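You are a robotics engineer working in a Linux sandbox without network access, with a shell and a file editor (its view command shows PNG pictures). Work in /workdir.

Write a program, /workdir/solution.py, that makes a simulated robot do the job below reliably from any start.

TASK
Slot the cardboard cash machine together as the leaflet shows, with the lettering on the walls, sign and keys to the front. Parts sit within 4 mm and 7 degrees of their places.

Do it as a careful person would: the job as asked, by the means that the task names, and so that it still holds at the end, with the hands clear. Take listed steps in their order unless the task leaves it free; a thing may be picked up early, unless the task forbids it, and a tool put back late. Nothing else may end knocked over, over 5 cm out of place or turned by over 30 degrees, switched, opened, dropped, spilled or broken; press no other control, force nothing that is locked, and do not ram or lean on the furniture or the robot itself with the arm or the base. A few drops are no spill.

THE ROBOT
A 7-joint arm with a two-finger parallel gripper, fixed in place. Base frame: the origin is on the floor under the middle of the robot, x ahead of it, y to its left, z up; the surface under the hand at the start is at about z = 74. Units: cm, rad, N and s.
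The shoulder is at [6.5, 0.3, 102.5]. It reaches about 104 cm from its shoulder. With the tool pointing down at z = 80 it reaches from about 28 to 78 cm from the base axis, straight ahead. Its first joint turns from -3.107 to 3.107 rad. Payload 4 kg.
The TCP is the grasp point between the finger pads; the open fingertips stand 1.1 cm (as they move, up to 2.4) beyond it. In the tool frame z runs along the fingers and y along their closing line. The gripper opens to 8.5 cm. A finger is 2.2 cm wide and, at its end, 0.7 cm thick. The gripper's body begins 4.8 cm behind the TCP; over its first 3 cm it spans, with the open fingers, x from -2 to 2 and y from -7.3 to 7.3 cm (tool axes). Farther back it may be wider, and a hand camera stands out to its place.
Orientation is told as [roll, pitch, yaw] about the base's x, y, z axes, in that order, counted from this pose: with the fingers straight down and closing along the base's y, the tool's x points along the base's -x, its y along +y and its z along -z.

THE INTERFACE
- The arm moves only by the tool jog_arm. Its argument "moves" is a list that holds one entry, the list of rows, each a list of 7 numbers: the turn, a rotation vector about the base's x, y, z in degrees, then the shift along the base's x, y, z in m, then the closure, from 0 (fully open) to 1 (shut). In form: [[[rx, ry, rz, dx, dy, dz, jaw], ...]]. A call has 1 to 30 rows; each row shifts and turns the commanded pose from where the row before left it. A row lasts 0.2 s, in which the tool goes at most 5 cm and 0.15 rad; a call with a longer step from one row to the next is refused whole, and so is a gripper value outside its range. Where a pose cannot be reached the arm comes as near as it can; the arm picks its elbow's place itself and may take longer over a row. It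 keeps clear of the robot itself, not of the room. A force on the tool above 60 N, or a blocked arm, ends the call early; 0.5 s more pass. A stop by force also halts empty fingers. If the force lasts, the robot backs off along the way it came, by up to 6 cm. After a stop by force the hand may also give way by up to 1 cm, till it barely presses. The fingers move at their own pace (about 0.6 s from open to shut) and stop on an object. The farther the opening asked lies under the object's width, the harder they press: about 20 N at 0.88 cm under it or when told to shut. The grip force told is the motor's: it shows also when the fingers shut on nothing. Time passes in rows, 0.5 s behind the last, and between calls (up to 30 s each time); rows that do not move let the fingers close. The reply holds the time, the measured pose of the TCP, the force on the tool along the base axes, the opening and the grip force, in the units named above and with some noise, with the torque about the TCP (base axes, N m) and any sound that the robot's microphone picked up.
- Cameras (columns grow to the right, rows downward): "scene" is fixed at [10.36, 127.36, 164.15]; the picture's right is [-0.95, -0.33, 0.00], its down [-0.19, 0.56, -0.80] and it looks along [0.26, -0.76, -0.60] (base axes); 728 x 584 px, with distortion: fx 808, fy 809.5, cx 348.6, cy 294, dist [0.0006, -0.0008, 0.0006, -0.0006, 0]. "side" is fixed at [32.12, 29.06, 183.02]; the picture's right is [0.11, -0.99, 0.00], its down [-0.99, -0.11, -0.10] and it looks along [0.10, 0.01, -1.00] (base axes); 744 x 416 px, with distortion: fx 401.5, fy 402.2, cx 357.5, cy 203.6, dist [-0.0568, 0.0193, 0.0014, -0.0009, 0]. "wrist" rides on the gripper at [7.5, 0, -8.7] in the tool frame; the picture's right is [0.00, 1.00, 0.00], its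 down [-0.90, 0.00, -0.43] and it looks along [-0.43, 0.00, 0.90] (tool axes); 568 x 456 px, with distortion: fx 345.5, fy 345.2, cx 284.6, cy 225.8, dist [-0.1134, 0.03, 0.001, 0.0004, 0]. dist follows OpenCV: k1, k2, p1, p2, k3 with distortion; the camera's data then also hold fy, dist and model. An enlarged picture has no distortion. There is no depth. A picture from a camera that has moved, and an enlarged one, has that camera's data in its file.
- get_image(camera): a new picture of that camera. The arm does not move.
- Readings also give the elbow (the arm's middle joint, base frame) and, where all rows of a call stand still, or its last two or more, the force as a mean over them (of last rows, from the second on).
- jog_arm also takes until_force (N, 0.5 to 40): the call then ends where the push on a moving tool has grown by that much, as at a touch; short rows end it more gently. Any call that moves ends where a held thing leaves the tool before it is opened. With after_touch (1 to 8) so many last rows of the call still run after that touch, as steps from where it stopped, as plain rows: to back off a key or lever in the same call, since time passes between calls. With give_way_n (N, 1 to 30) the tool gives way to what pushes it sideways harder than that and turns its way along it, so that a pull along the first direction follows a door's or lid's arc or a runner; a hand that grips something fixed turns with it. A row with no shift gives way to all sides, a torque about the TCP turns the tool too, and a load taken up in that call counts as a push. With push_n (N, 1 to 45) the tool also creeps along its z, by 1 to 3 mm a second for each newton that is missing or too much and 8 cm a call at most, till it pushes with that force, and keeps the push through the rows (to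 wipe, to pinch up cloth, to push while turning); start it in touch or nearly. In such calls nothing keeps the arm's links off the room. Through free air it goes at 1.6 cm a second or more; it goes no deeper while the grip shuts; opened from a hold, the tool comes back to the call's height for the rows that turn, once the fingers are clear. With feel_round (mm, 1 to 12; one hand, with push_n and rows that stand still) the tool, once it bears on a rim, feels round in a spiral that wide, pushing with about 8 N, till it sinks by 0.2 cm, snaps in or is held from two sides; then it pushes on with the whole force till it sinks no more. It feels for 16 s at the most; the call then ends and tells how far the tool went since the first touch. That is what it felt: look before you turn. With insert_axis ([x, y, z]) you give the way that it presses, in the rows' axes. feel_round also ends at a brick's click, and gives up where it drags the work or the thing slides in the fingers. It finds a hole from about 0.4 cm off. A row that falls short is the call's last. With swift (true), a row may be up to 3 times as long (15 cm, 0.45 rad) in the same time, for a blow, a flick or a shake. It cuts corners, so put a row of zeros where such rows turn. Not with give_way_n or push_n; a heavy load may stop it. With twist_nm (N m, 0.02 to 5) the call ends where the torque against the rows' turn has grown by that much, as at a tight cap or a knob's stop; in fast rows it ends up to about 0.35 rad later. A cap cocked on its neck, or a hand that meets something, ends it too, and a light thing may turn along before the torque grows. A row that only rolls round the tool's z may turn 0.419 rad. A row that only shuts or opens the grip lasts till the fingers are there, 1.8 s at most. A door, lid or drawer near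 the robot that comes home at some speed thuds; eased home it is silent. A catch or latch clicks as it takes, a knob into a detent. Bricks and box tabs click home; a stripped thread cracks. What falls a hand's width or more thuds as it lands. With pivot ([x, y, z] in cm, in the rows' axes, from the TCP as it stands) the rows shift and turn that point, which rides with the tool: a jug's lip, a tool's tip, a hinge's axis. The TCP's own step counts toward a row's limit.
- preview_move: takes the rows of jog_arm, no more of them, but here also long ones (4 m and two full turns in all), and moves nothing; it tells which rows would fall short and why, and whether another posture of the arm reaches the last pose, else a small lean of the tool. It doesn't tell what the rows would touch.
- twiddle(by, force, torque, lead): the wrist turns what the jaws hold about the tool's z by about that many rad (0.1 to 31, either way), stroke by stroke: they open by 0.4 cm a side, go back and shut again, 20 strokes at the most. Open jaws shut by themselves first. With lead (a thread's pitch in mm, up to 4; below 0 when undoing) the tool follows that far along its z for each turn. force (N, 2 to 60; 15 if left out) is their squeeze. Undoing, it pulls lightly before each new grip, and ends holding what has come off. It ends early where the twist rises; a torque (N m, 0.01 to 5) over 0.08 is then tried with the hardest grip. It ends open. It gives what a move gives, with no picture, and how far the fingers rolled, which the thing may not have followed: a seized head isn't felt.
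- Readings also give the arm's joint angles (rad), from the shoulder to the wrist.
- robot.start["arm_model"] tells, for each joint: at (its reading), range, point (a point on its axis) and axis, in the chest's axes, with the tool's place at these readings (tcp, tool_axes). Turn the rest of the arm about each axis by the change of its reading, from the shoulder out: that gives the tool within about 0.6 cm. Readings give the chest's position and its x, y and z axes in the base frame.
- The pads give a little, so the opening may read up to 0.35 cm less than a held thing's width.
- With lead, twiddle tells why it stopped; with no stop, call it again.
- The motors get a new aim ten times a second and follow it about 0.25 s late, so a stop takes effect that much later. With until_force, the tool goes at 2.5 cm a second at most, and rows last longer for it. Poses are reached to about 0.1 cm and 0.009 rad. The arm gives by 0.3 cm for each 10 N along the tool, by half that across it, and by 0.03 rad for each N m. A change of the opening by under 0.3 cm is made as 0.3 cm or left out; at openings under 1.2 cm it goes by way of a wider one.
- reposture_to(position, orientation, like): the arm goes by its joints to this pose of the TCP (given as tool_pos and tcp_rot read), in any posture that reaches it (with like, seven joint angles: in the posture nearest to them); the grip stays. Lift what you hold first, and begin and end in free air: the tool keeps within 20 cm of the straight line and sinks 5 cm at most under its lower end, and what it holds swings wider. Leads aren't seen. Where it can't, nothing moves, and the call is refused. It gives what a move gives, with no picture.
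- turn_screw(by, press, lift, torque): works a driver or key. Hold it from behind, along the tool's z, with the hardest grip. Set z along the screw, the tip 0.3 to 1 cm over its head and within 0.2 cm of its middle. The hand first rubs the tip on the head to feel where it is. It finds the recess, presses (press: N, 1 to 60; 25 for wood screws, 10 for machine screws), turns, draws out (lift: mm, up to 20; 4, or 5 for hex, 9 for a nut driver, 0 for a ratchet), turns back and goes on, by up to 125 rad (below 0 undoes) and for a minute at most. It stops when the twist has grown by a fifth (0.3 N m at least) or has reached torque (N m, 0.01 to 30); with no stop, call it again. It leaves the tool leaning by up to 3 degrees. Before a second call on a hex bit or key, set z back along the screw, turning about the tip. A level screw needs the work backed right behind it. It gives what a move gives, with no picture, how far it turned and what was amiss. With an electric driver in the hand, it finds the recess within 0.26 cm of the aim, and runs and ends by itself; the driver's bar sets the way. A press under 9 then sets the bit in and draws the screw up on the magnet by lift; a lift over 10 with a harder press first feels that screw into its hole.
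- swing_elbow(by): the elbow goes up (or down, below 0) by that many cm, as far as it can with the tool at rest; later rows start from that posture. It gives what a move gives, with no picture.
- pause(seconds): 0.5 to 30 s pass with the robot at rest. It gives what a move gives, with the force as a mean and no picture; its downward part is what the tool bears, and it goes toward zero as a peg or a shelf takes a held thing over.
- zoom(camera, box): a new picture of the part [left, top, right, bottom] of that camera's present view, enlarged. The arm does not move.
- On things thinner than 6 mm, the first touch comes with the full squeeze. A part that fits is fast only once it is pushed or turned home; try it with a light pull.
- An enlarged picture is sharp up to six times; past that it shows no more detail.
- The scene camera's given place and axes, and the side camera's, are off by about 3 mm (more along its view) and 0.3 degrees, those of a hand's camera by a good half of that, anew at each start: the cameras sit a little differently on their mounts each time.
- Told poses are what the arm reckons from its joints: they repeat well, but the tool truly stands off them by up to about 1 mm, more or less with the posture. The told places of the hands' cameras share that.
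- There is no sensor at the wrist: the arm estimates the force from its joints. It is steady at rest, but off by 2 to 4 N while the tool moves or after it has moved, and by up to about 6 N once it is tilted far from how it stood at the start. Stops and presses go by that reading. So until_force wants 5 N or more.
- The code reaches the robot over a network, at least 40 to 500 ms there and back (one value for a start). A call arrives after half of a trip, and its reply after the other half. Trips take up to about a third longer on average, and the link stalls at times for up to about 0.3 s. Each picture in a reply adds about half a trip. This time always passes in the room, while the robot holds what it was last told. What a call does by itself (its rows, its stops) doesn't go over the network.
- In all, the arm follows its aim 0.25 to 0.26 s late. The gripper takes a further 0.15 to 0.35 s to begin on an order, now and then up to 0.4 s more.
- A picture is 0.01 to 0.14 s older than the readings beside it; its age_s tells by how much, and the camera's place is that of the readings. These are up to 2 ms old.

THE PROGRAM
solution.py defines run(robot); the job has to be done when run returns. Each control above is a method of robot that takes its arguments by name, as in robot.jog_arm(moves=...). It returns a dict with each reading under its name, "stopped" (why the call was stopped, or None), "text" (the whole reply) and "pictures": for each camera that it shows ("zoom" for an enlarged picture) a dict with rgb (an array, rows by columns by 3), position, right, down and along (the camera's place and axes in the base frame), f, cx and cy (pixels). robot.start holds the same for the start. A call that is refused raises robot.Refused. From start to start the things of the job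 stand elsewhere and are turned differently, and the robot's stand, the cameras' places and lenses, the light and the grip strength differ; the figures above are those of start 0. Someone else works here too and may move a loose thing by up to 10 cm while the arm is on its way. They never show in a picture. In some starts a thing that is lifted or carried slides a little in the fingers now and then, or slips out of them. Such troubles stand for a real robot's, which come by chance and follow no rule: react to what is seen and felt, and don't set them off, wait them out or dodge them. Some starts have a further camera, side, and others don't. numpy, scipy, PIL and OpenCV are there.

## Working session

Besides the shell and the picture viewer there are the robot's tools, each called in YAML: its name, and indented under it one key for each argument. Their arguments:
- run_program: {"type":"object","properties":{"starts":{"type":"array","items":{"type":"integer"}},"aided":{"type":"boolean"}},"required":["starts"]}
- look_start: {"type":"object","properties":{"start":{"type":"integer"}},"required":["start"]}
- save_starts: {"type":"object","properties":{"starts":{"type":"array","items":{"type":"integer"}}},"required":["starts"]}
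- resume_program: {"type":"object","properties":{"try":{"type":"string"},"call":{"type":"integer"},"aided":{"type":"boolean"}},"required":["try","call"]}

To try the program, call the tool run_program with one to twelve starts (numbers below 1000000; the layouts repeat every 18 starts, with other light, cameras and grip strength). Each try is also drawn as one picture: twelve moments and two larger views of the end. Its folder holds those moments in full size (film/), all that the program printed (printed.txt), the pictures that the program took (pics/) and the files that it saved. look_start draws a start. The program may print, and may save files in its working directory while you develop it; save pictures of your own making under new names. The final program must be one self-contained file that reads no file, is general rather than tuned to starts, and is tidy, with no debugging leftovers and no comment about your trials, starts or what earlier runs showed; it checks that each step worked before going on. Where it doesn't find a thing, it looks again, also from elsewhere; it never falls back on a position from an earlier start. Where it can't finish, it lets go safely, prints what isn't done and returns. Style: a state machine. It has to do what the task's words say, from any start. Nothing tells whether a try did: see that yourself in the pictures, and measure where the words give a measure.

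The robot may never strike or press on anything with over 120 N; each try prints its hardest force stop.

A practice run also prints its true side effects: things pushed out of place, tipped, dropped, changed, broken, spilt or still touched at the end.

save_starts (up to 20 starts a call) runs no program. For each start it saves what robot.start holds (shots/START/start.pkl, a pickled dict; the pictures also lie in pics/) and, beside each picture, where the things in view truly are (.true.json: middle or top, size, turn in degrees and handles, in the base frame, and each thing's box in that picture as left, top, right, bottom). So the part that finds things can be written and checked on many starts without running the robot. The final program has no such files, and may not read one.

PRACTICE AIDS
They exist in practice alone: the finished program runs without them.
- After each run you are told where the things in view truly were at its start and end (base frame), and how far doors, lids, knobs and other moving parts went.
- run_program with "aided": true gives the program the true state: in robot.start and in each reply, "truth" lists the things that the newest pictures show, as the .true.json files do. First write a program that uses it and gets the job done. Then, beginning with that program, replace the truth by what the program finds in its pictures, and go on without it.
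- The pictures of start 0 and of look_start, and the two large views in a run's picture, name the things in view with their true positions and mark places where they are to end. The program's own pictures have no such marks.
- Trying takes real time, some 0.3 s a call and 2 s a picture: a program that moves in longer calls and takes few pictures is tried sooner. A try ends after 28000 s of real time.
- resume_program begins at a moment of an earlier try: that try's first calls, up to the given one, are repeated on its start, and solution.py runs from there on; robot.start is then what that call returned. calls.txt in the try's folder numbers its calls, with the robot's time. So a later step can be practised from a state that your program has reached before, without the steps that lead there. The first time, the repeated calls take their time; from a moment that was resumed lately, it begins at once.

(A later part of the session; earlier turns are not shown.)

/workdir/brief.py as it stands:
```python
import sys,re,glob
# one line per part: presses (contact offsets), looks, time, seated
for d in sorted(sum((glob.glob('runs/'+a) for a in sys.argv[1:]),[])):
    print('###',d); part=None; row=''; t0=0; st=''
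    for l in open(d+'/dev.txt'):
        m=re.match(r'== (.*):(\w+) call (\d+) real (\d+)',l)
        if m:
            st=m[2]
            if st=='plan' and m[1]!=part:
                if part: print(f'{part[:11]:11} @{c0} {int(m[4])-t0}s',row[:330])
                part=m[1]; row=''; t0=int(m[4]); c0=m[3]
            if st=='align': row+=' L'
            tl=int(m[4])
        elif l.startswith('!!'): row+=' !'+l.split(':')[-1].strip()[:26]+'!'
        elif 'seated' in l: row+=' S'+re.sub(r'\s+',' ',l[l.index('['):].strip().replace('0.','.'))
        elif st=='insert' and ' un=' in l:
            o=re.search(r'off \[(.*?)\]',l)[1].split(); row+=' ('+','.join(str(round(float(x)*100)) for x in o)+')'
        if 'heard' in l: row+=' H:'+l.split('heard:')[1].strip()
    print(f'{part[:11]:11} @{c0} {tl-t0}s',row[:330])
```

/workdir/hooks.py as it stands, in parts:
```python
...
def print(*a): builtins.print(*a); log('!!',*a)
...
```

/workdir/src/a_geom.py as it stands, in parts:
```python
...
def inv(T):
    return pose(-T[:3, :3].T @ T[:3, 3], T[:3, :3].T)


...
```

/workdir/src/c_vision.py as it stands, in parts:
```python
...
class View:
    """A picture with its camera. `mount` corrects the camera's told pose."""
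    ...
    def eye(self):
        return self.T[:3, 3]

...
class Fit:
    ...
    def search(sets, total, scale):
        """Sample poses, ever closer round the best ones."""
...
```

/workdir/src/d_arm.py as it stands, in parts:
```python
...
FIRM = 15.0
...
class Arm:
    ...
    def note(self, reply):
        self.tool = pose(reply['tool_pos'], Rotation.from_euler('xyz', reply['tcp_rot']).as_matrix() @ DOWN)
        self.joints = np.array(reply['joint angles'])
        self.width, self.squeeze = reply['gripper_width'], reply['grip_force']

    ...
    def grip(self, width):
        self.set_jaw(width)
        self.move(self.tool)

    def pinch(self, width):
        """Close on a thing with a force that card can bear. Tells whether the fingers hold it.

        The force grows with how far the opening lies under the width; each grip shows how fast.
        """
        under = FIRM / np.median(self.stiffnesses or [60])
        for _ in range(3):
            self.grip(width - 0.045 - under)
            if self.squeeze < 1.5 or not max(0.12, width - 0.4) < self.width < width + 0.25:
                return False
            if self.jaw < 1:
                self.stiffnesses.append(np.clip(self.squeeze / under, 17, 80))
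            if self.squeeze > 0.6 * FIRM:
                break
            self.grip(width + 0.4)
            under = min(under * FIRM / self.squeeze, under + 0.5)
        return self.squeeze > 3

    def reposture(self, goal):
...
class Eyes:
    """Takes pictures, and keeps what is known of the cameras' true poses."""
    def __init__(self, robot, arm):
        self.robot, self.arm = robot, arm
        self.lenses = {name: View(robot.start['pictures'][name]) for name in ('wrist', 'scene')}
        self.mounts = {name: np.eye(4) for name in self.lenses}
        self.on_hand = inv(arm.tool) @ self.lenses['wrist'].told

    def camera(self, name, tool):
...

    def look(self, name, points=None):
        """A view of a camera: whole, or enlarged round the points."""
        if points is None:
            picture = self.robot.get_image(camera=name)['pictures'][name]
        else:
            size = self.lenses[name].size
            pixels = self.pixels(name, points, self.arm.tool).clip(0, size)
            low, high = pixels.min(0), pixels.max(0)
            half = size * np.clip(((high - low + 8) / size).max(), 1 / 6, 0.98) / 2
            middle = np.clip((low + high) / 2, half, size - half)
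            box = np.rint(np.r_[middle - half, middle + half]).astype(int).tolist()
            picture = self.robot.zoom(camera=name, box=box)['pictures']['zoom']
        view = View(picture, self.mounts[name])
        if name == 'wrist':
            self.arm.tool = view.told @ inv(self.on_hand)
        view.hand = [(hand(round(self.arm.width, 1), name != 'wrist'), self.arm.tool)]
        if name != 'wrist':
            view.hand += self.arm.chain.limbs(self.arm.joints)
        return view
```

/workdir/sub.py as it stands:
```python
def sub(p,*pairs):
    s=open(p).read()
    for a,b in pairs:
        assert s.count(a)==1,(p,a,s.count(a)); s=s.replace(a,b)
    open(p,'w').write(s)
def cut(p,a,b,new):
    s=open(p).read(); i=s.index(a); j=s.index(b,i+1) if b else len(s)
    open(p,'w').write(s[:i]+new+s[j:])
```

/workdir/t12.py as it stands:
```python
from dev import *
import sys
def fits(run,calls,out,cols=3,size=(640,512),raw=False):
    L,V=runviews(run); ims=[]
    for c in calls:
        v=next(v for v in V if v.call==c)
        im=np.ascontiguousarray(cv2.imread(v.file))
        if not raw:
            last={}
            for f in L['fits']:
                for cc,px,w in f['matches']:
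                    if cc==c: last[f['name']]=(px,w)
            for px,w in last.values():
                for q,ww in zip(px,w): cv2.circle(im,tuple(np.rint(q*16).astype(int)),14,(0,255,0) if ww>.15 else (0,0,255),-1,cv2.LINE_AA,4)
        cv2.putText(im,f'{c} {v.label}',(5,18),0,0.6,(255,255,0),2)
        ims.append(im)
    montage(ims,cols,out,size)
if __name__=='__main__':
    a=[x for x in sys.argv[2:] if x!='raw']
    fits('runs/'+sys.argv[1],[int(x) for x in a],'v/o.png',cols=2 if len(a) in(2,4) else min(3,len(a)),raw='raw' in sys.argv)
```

```bash
cd /workdir
python - <<'E'
from sub import *
sub('src/d_arm.py',
('''            self.grip(width + 0.4)
            under = min(under * FIRM / self.squeeze, under + 0.5)
''','''            under = min(under * FIRM / self.squeeze, under + 0.5)
            self.grip(width + 0.4)
'''),
("        self.joints = np.array(reply['joint angles'])\n","        self.reading, self.joints = self.tool, np.array(reply['joint angles'])\n"),
("        self.on_hand = inv(arm.tool) @ self.lenses['wrist'].told\n","        self.on_hand, self.discords = inv(arm.tool) @ self.lenses['wrist'].told, []\n"),
('''    def look(self, name, points=None):''','''    def discord(self, position):
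        """How far the hand camera's told places steadily lie from where the arm's readings put them."""
        tool = self.arm.reading
        self.discords.append(np.c_[tool[:3, :3], np.eye(3), position - (tool @ self.on_hand)[:3, 3]])
        rows = np.vstack(self.discords)
        return rows[-3:, :6] @ np.linalg.lstsq(rows[:, :6], rows[:, 6], rcond=0.02)[0]

    def look(self, name, points=None):'''),
('''        view = View(picture, self.mounts[name])
        if name == 'wrist':
''','''        if name == 'wrist':
            picture = {**picture, 'position': picture['position'] - self.discord(np.array(picture['position']))}
        view = View(picture, self.mounts[name])
        if name == 'wrist':
'''))
E
f(){ awk "/$2/{p=1} /$3/{p=0} p" runs/$1/dev.txt | grep -v " jog \|fit MONEY\|fit KEYS" | cut -c1-150 | sed 's/  */ /g' | head -$4; }
f 014_start0 "== card:plan" "key block:plan" 22; f 014_start0 "sign:plan" "xxx" 26; f 014_start5 "left bearer:plan" "back roller:insert" 30;  f 014_start0 "deck:plan" "deck:xx" 200 | grep -B3 -A1 '!!'
```

```text
== card:plan call 539 real 1636
 choose_grasp c1.15 w0.3 o1.3 r1.3 tcp[0.00 0.00 5.62] z[-0.00 0.00 -1.00] cam[ 1.00 0.00 -0.00] 1s
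== card:approach call 539 real 1637
 fit CARD [542] [-0.23 -0.50 0.00 -0.80 -0.02 1.73] 0.83/0.46 158 sd [0.03 0.01 0.06]
 like 0.24
 like 1.07
!! card: something has been moved
== card:recover call 543 real 1644
== card:choose call 544 real 1646
== card:scan call 544 real 1646
 search ('card', array([-15.45, -32.43, 2.05, 0.10, -11.03, 179.21])) 1s
== card:plan call 561 real 1665
 choose_grasp c1.48 w0.3 o1.3 r1.3 tcp[0.00 0.00 5.62] z[-0.00 0.00 -1.00] cam[-1.00 0.00 0.00] 1s
== card:approach call 561 real 1666
 fit CARD [564] [0.25 0.02 0.10 0.15 3.48 0.45] 0.90/0.71 176 sd [0.04 0.01 0.07]
 fit CARD [564] [ 0.05 -0.00 -0.07 0.00 0.74 0.01] 0.89/0.71 176 sd [0.04 0.01 0.06]
 like 0.16
 like 1.06
!! card: something has been moved
== card:recover call 565 real 1674
== card:choose call 566 real 1675
== card:scan call 566 real 1675
== sign:plan call 668 real 1986
 choose_grasp c0.62 w0.6 o1.6 r1.7 tcp[ 0.00 -0.02 1.85] z[ 0.00 -0.00 -1.00] cam[ 0.00 1.00 -0.00] 0s
== sign:approach call 668 real 1987
 fit SIGN [671] [ 0.23 -0.02 0.05 -0.34 0.01 0.06] 0.94/0.72 99 sd [0.01 0.02 0.03]
 like 0.20
!! sign: something has been moved
== sign:recover call 671 real 1991
== sign:choose call 672 real 1993
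== sign:scan call 672 real 1993
 search ('sign', array([ -5.96, 19.56, 0.22, 2.92, 14.52, 177.57])) 11s
== sign:plan call 689 real 2024
 choose_grasp c0.67 w0.6 o1.6 r1.7 tcp[0.00 0.16 1.99] z[ 0.00 -0.13 -0.99] cam[ 0.00 -0.99 0.13] 0s
== sign:approach call 689 real 2024
 fit SIGN [692] [-0.07 0.68 -0.16 -3.01 1.81 1.77] 0.98/0.69 87 sd [0.01 0.02 0.05]
 fit SIGN [692] [ 0.00 0.00 -0.01 0.10 0.00 0.01] 0.98/0.69 87 sd [0.01 0.02 0.04]
 like 0.50
!! sign: it has been shifted
== sign:recover call 692 real 2037
== sign:choose call 693 real 2039
== sign:plan call 693 real 2039
 choose_grasp c0.65 w0.6 o2.8 r1.7 tcp[ 0.00 -0.02 1.85] z[ 0.00 -0.00 -1.00] cam[ 0.00 -1.00 0.00] 0s
== sign:approach call 693 real 2039
 fit SIGN [696] [-0.02 -0.04 -0.04 1.84 -0.14 -0.29] 0.94/0.67 99 sd [0.11 0.02 0.04]
 fit SIGN [696] [-0.00 -0.02 0.12 0.18 0.01 0.00] 0.93/0.67 99 sd [0.04 0.02 0.04]
 like 0.30
!! sign: something has been moved
== left bearer:plan call 173 real 444
 choose_grasp c0.91 w0.6 o1.6 r1.7 tcp[-2.12 0.00 2.80] z[ 0.13 0.00 -0.99] cam[0.99 0.00 0.13] 1s
== left bearer:approach call 173 real 445
 fit BEARER [176] [0.13 0.01 0.06 0.16 0.07 0.60] 0.95/0.65 150 sd [0.01 0.01 0.03]
 like 0.46
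!! left bearer: something has been moved
== left bearer:recover call 177 real 452
== left bearer:choose call 178 real 455
== left bearer:scan call 178 real 455
 search ('left bearer', array([ -6.84, -35.56, -0.90, 63.94, 60.40, 77.04])) 8s
== left bearer:plan call 195 real 485
 choose_grasp None 0s
 choose_grasp c0.66 w0.6 o1.6 r1.7 tcp[-0.02 0.00 2.17] z[-0.00 0.00 -1.00] cam[ 1.00 0.00 -0.00] 0s
 choose_grasp None 0s
 choose_grasp c0.66 w0.6 o1.6 r1.7 tcp[-0.02 0.00 2.17] z[-0.00 0.00 -1.00] cam[ 1.00 0.00 -0.00] 0s
 choose_grasp None 0s
 choose_grasp c0.66 w0.6 o1.6 r1.7 tcp[-0.02 0.00 2.17] z[-0.00 0.00 -1.00] cam[ 1.00 0.00 -0.00] 0s
 choose_grasp None 0s
 choose_grasp c0.66 w0.6 o1.6 r1.7 tcp[-0.02 0.00 2.17] z[-0.00 0.00 -1.00] cam[ 1.00 0.00 -0.00] 0s
 choose_grasp None 0s
 choose_grasp c0.80 w0.6 o1.6 r1.7 tcp[-0.24 0.00 2.31] z[ 0.13 0.00 -0.99] cam[-0.99 0.00 -0.13] 0s
 choose_grasp None 0s
 choose_grasp c0.80 w0.6 o1.6 r1.7 tcp[-0.24 0.00 2.31] z[ 0.13 0.00 -0.99] cam[-0.99 0.00 -0.13] 0s
 choose_grasp None 0s
 choose_grasp c0.66 w0.6 o1.6 r1.7 tcp[-0.02 0.00 2.17] z[-0.00 0.00 -1.00] cam[ 1.00 0.00 -0.00] 0s
 choose_grasp None 0s
 choose_grasp c0.66 w0.6 o1.6 r1.7 tcp[-0.02 0.00 2.17] z[-0.00 0.00 -1.00] cam[ 1.00 0.00 -0.00] 0s
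 choose_grasp None 0s
 choose_grasp None 0s
 choose_grasp None 0s
== deck:insert call 482 real 1422
== deck:align call 492 real 1488
 fit group [493] [-0.28 -0.34 -0.10 -0.00 -0.00 -0.01] 0.45/0.23 182 sd [0.05 0.04 0.06]
!! deck: the machine is not where it was
== deck:recover call 494 real 1491
--
 fit DECK [509] [ 0.35 -0.89 0.08 0.42 -0.17 -0.72] 0.92/0.67 260 sd [0.01 0.01 0.01]
 like 0.90
 like 1.04
!! deck: it has been shifted
== deck:recover call 510 real 1558
--
 fit CARD [542] [-0.23 -0.50 0.00 -0.80 -0.02 1.73] 0.83/0.46 158 sd [0.03 0.01 0.06]
 like 0.24
 like 1.07
!! card: something has been moved
== card:recover call 543 real 1644
--
 fit CARD [564] [ 0.05 -0.00 -0.07 0.00 0.74 0.01] 0.89/0.71 176 sd [0.04 0.01 0.06]
 like 0.16
 like 1.06
!! card: something has been moved
== card:recover call 565 real 1674
--
 fit CARD [586] [ 0.01 0.00 0.02 0.03 0.03 -0.04] 0.99/0.71 139 sd [0.03 0.00 0.07]
 like 0.17
 like 1.07
!! card: something has been moved
== card:finish call 587 real 1702
!! SKIP
== card:choose call 587 real 1702
```

```bash
cd /workdir && python t12.py 014_start0 542 586 671 493 509 $(awk '/key block:align/{getline; print $3}' runs/014_start0/dev.txt | head -1 | tr -d '[]')
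```

```text
(no output)
```

View /workdir/v/o.png

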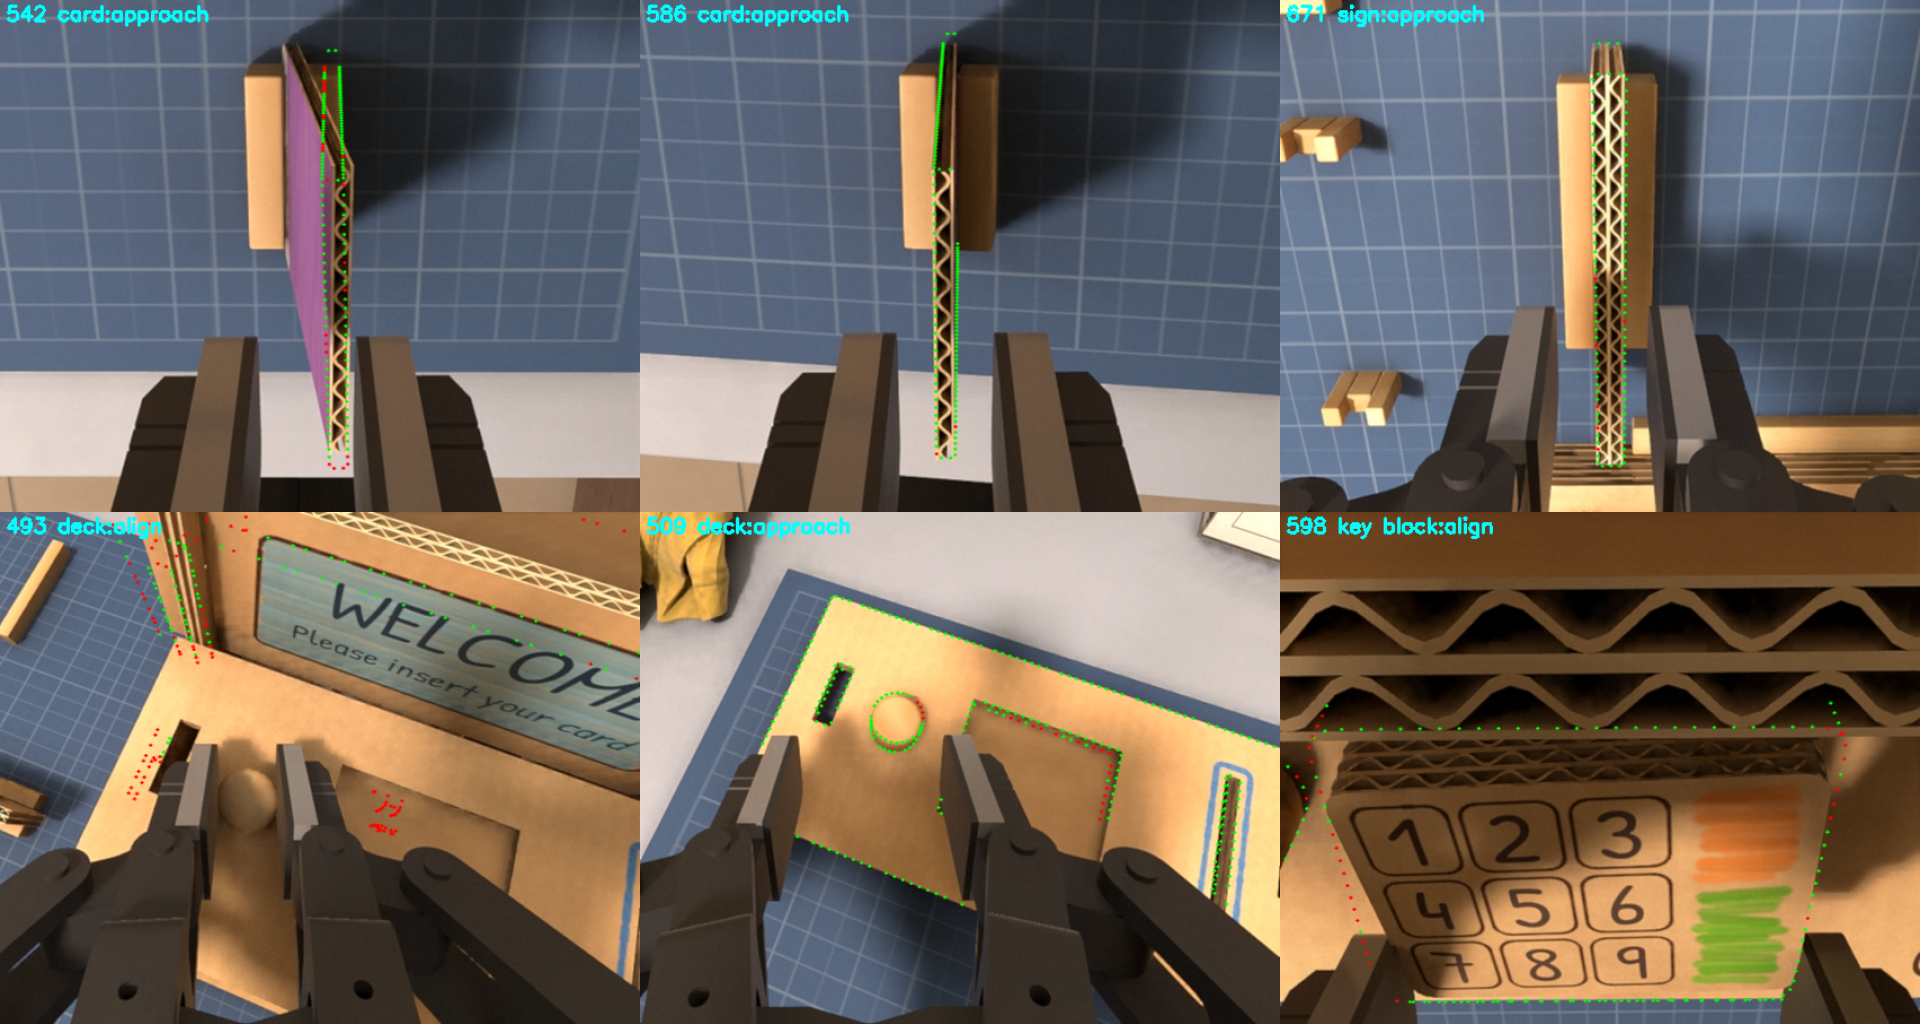

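```bash
cd /workdir && cat > firsts.py <<'E'
import sys,re
# calls of the first wrist view in a state, for each part named
run,state,*parts=sys.argv[1:]; out=[]; T=open(f'runs/{run}/dev.txt').read()
for p in parts:
    both=p.endswith('+'); m=re.search(rf'== {p.rstrip("+")}[a-z ]*:{state} call (\d+)',T); out+=[int(m[1])+1]+[int(m[1])+2]*both
print(*out)
E
python t12.py 014_start0 $(python firsts.py 014_start0 align "right side+" "front wall+" "back wall+" "screen+" "deck+" "roof+") && python -c "
import cv2; im=cv2.imread('v/o.png'); cv2.imwrite('v/o.png',cv2.resize(im,None,fx=.9,fy=.9,interpolation=cv2.INTER_AREA))"; grep -A6 -E "(right side wall|front wall|back wall|screen|deck|roof):align" runs/014_start0/dev.txt | grep -E "==|fit" | awk '/==/{n[$2]++; k=n[$2]; c=0} {c++} k==1 && c<=4' | cut -c1-130 | sed 's/  */ /g'
```

```text
== right side wall:align call 309 real 808
 fit group [310] [ 0.09 -0.02 -0.01 -0.03 0.06 0.02] 0.92/0.59 301 sd [0.01 0.01 0.03]
 fit group [311] [-0.01 -0.18 -0.15 -0.05 0.13 -0.09] 0.93/0.60 200 sd [0.04 0.09 0.08]
 fit SIDE [310, 311] [-0.05 0.01 0.00 0.10 -0.08 0.01] 0.89/0.56 484 sd [0.01 0.01 0.01]
== front wall:align call 380 real 1039
 fit group [381] [ 0.15 -0.03 0.04 -0.03 0.04 -0.11] 0.97/0.58 500 sd [0.01 0.01 0.02]
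 fit group [382] [-0.02 -0.15 -0.20 0.08 0.09 0.06] 0.95/0.61 500 sd [0.03 0.08 0.07]
 fit FRONT [381, 382] [ 0.06 0.06 0.05 -0.12 0.50 -0.11] 0.95/0.63 352 sd [0.01 0.02 0.01]
== back wall:align call 402 real 1115
 fit group [403] [ 0.06 -0.06 -0.09 0.06 0.03 -0.01] 0.95/0.57 500 sd [0.02 0.01 0.04]
 fit group [404] [ 0.06 -0.11 -0.05 -0.06 0.05 0.08] 0.98/0.59 444 sd [0.05 0.11 0.08]
 fit BACK [403, 404] [-0.01 -0.23 -0.13 -0.28 0.21 -0.17] 0.94/0.64 475 sd [0.01 0.02 0.01]
== screen:align call 424 real 1193
 fit group [425] [ 0.21 -0.05 0.03 0.07 0.01 -0.05] 0.94/0.55 500 sd [0.01 0.01 0.03]
 fit group [426] [-0.14 -0.04 -0.04 -0.15 0.02 0.12] 0.92/0.55 400 sd [0.05 0.10 0.08]
 fit SCREEN [425, 426] [ 0.04 0.31 0.08 0.42 0.30 -0.04] 0.96/0.65 351 sd [0.01 0.02 0.01]
== deck:align call 444 real 1271
 fit group [445] [ 0.20 -0.16 0.05 0.11 0.07 0.18] 0.85/0.57 186 sd [0.02 0.01 0.03]
 fit group [446] [-0.12 0.14 -0.07 -0.07 -0.06 -0.05] 0.90/0.56 391 sd [0.03 0.06 0.05]
 fit DECK [445, 446] [ 0.05 -0.15 0.01 0.00 0.39 -0.23] 0.93/0.70 407 sd [0.01 0.01 0.01]
== deck:recover call 494 real 1491
== deck:put_back call 494 real 1491
== deck:carry call 495 real 1494
== roof:align call 660 real 1968
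 fit group [661] [ 0.13 -0.02 -0.00 -0.00 0.02 0.04] 0.95/0.66 101 sd [0.02 0.01 0.03]
 fit group [662] [-0.04 0.01 -0.05 -0.01 0.01 -0.04] 0.91/0.55 408 sd [0.05 0.11 0.08]
 fit ROOF [661, 662] [ 0.06 0.00 -0.19 -0.22 -0.60 0.15] 0.94/0.65 385 sd [0.00 0.01 0.01]
```

View /workdir/v/o.png

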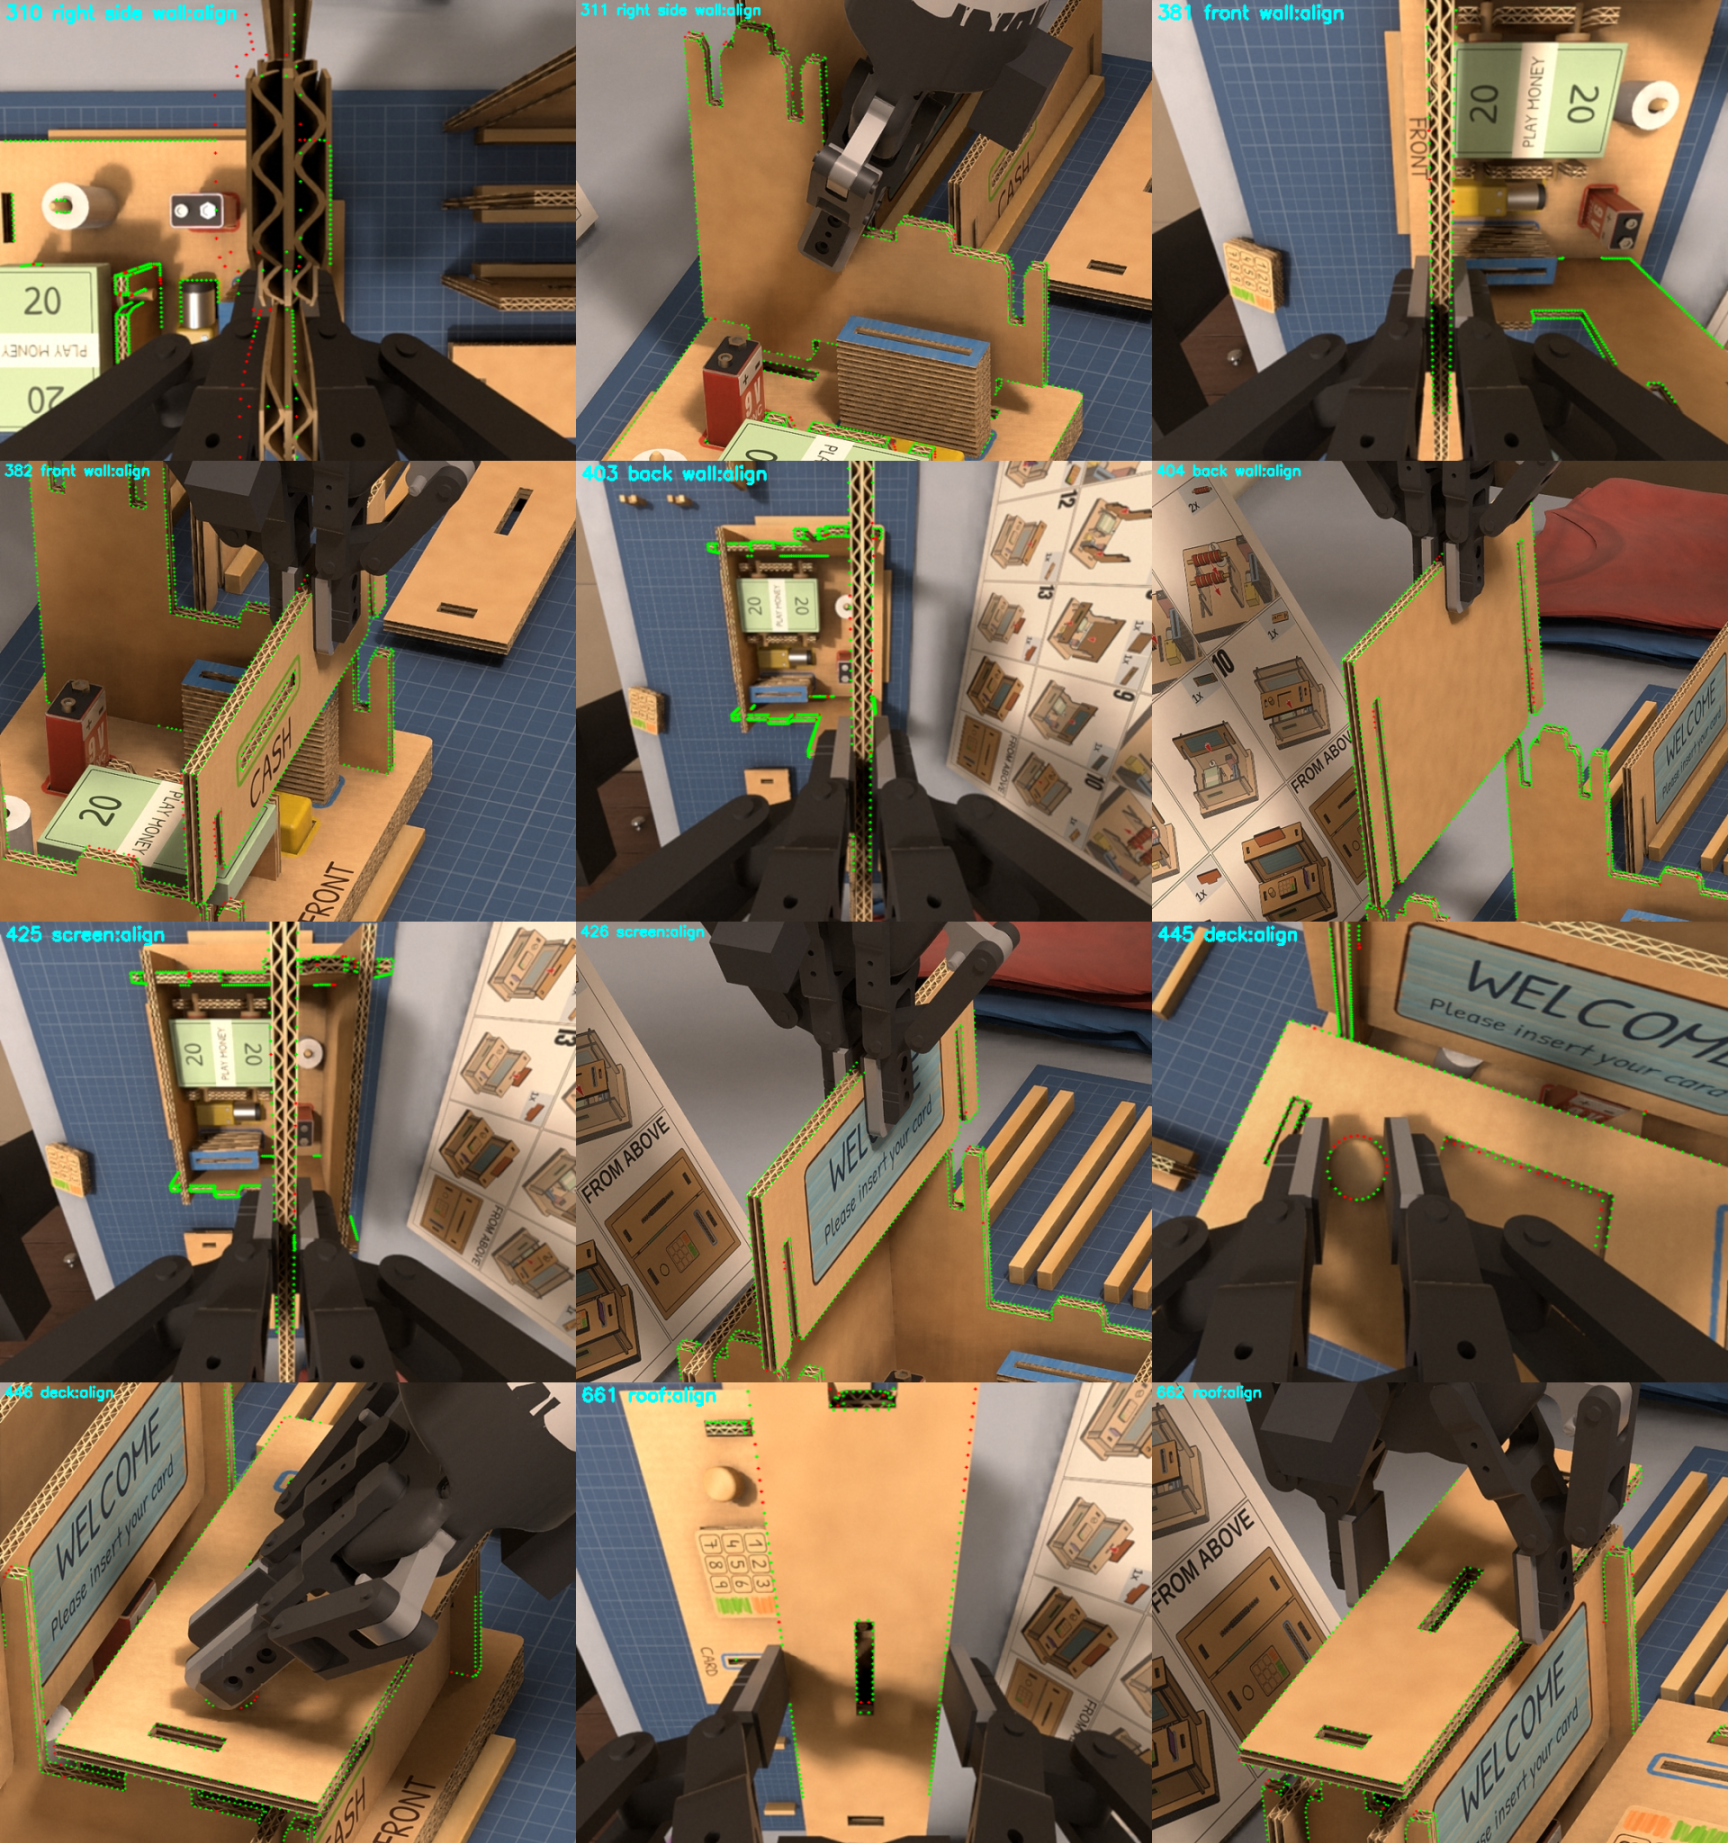

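```bash
cd /workdir && f(){ awk "/$2/{p=1} /$3/{p=0} p" runs/$1/dev.txt | grep -v "fit MONEY" | cut -c1-150 | sed 's/  */ /g' | head -$4; }
f 014_start0 "key block:plan" "roof:plan" 27; f 014_start3 "motor:align" "motor:recover" 22 | tail -16; python t12.py 014_start0 590 599 $(python firsts.py 014_start0 verify "key block+") ; cp v/o.png v/o1.png;  python t12.py 014_start3 $(python firsts.py 014_start3 align "motor+") $(python firsts.py 014_start3 verify "motor+"); python -c "
import cv2,numpy as np; cv2.imwrite('v/o.png',cv2.resize(np.hstack([cv2.imread('v/o1.png'),cv2.imread('v/o.png')]),None,fx=.75,fy=.75,interpolation=cv2.INTER_AREA))"
```

```text
== key block:plan call 587 real 1702
 choose_grasp c2.68 w5.6 o6.6 r6.7 tcp[-1.63 0.00 1.99] z[-0.26 0.00 -0.97] cam[ 0.97 0.00 -0.26] 1s
== key block:approach call 587 real 1703
 589 jog 9 t 731.4 [31.04, 18.71, 79.96] F [-1.0, -0.2, 2.3] w 6.6 0.0 q [0.6, 0.4, -0.0, 2.3, -0.0, 0.3, -0.8] 2s 
 fit KEYS [590] [-0.29 -0.05 0.16 -0.47 4.57 1.77] 0.72/0.46 141 sd [0.03 0.00 0.04]
 fit KEYS [590] [ 0.01 -0.01 0.02 -0.79 -0.01 0.43] 0.72/0.47 141 sd [0.03 0.00 0.04]
 like 0.80
== key block:grip call 590 real 1708
 591 jog 1 t 732.3 [31.13, 18.79, 79.64] F [-0.5, 0.9, 1.2] w 6.6 0.1 1s 
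 592 jog 5 un=7 t 733.9 [31.04, 18.62, 77.38] F [-1.7, -0.8, 1.2] w 6.6 0.1 1s 
 593 jog 1 un=7 t 734.7 [31.03, 18.6, 77.03] F [-0.3, 0.3, 1.5] w 6.6 0.1 1s 
 594 jog 1 t 736.0 [31.02, 18.58, 77.02] F [-1.7, 0.5, 1.6] w 5.68 16.6 3s 
 595 jog 2 t 737.0 off [-18.86 -11.10 -6.20] rot [ 1.01 -12.88 -10.15] F [0.2, 1.0, -0.4] w 5.68 16.6 3s 
== key block:carry call 595 real 1717
 597 jog 12 t 740.1 off [ 0.04 -0.00 1.49] rot [ 0.01 -0.07 -0.48] F [-1.7, 1.0, 0.4] w 5.68 16.7 q [0.5, 0.9, -0.1, 1.2, -0.1, 1.4, -0.5] 5s 
== key block:align call 597 real 1722
 fit group [598] [ 0.07 -0.13 0.04 0.03 0.09 0.16] 1.00/0.63 23 sd [0.04 0.03 0.05]
 fit group [599] [ 0.11 -0.12 -0.23 -0.07 0.05 -0.22] 0.89/0.51 492 sd [0.03 0.07 0.05]
 fit KEYS [598, 599] [ 0.05 -0.01 0.04 -0.02 -2.09 -0.01] 0.63/0.32 235 sd [0.01 0.01 0.01]
 fit KEYS [598, 599] [ 0.44 -0.03 0.08 0.18 -1.66 0.12] 0.68/0.41 198 sd [0.01 0.01 0.01]
 fit KEYS [598, 599] [-0.02 -0.02 -0.02 -0.04 0.27 0.13] 0.68/0.42 203 sd [0.01 0.01 0.01]
 fit KEYS [598, 599] [ 0.75 0.01 0.35 0.08 -1.13 0.08] 0.67/0.40 192 sd [0.00 0.00 0.00]
 fit KEYS [598, 599] [ 0.00 0.01 0.00 -0.01 0.12 0.08] 0.69/0.41 193 sd [0.00 0.00 0.00]
 fit group [598, 599] [ 0.04 -0.07 -0.03 -0.07 -0.02 -0.16] 0.91/0.64 405 sd [0.01 0.01 0.01]
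== key block:insert call 599 real 1725
 600 jog 2 t 741.6 off [-0.05 0.18 0.75] rot [-0.01 0.29 0.22] F [-0.9, -0.7, 1.0] w 5.68 16.6 3s 
 601 jog 2 t 742.6 off [ 0.06 -0.00 0.76] rot [-0.01 0.29 0.11] F [-1.2, 0.0, 1.9] w 5.68 16.5 3s 
== motor:insert call 78 real 174
 79 jog 2 t 104.8 off [-0.02 0.02 0.90] rot [-0.26 0.07 0.48] F [-0.8, -3.5, -0.9] w 2.21 17.8 2s 
 80 jog 8 un=6 t 107.3 off [0.08 0.02 0.12] rot [-0.20 -0.38 0.39] F [0.0, -2.2, 1.3] w 2.21 17.9 5s stopped in row 8: the force on the tool change
== motor:release call 80 real 181
 81 jog 1 t 108.4 off [0.07 0.02 0.10] rot [0.01 0.08 0.36] F [0.6, -1.7, 0.1] w 3.33 0.1 2s 
 82 jog 2 t 109.5 [48.26, 20.95, 82.33] F [-0.6, -1.4, -1.7] w 3.33 0.0 2s 
== motor:verify call 82 real 185
 fit group [83] [ 0.16 -0.07 0.06 0.05 0.00 -0.12] 1.00/0.74 65 sd [0.01 0.00 0.01]
 fit group [84] [-0.03 0.22 -0.27 0.04 0.17 0.20] 0.99/0.73 330 sd [0.02 0.05 0.06]
 fit MOTOR [83, 84] [-0.09 0.06 0.13 0.00 -3.14 0.19] 0.98/0.60 241 sd [0.01 0.00 0.01]
!! motor: it does not sit in its place
== motor:align call 96 real 210
 fit group [97] [-0.01 0.07 0.05 -0.08 0.02 0.05] 0.98/0.70 123 sd [0.01 0.00 0.01]
 fit group [98] [ 0.14 0.11 -0.26 0.13 0.18 0.03] 0.99/0.73 349 sd [0.02 0.05 0.05]
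 fit MOTOR [97, 98] [-0.04 0.10 0.08 0.08 0.72 0.05] 0.89/0.53 243 sd [0.00 0.00 0.01]
 fit MOTOR [97, 98] [-0.08 0.05 0.17 0.02 1.80 0.33] 0.81/0.52 237 sd [0.00 0.00 0.01]
```

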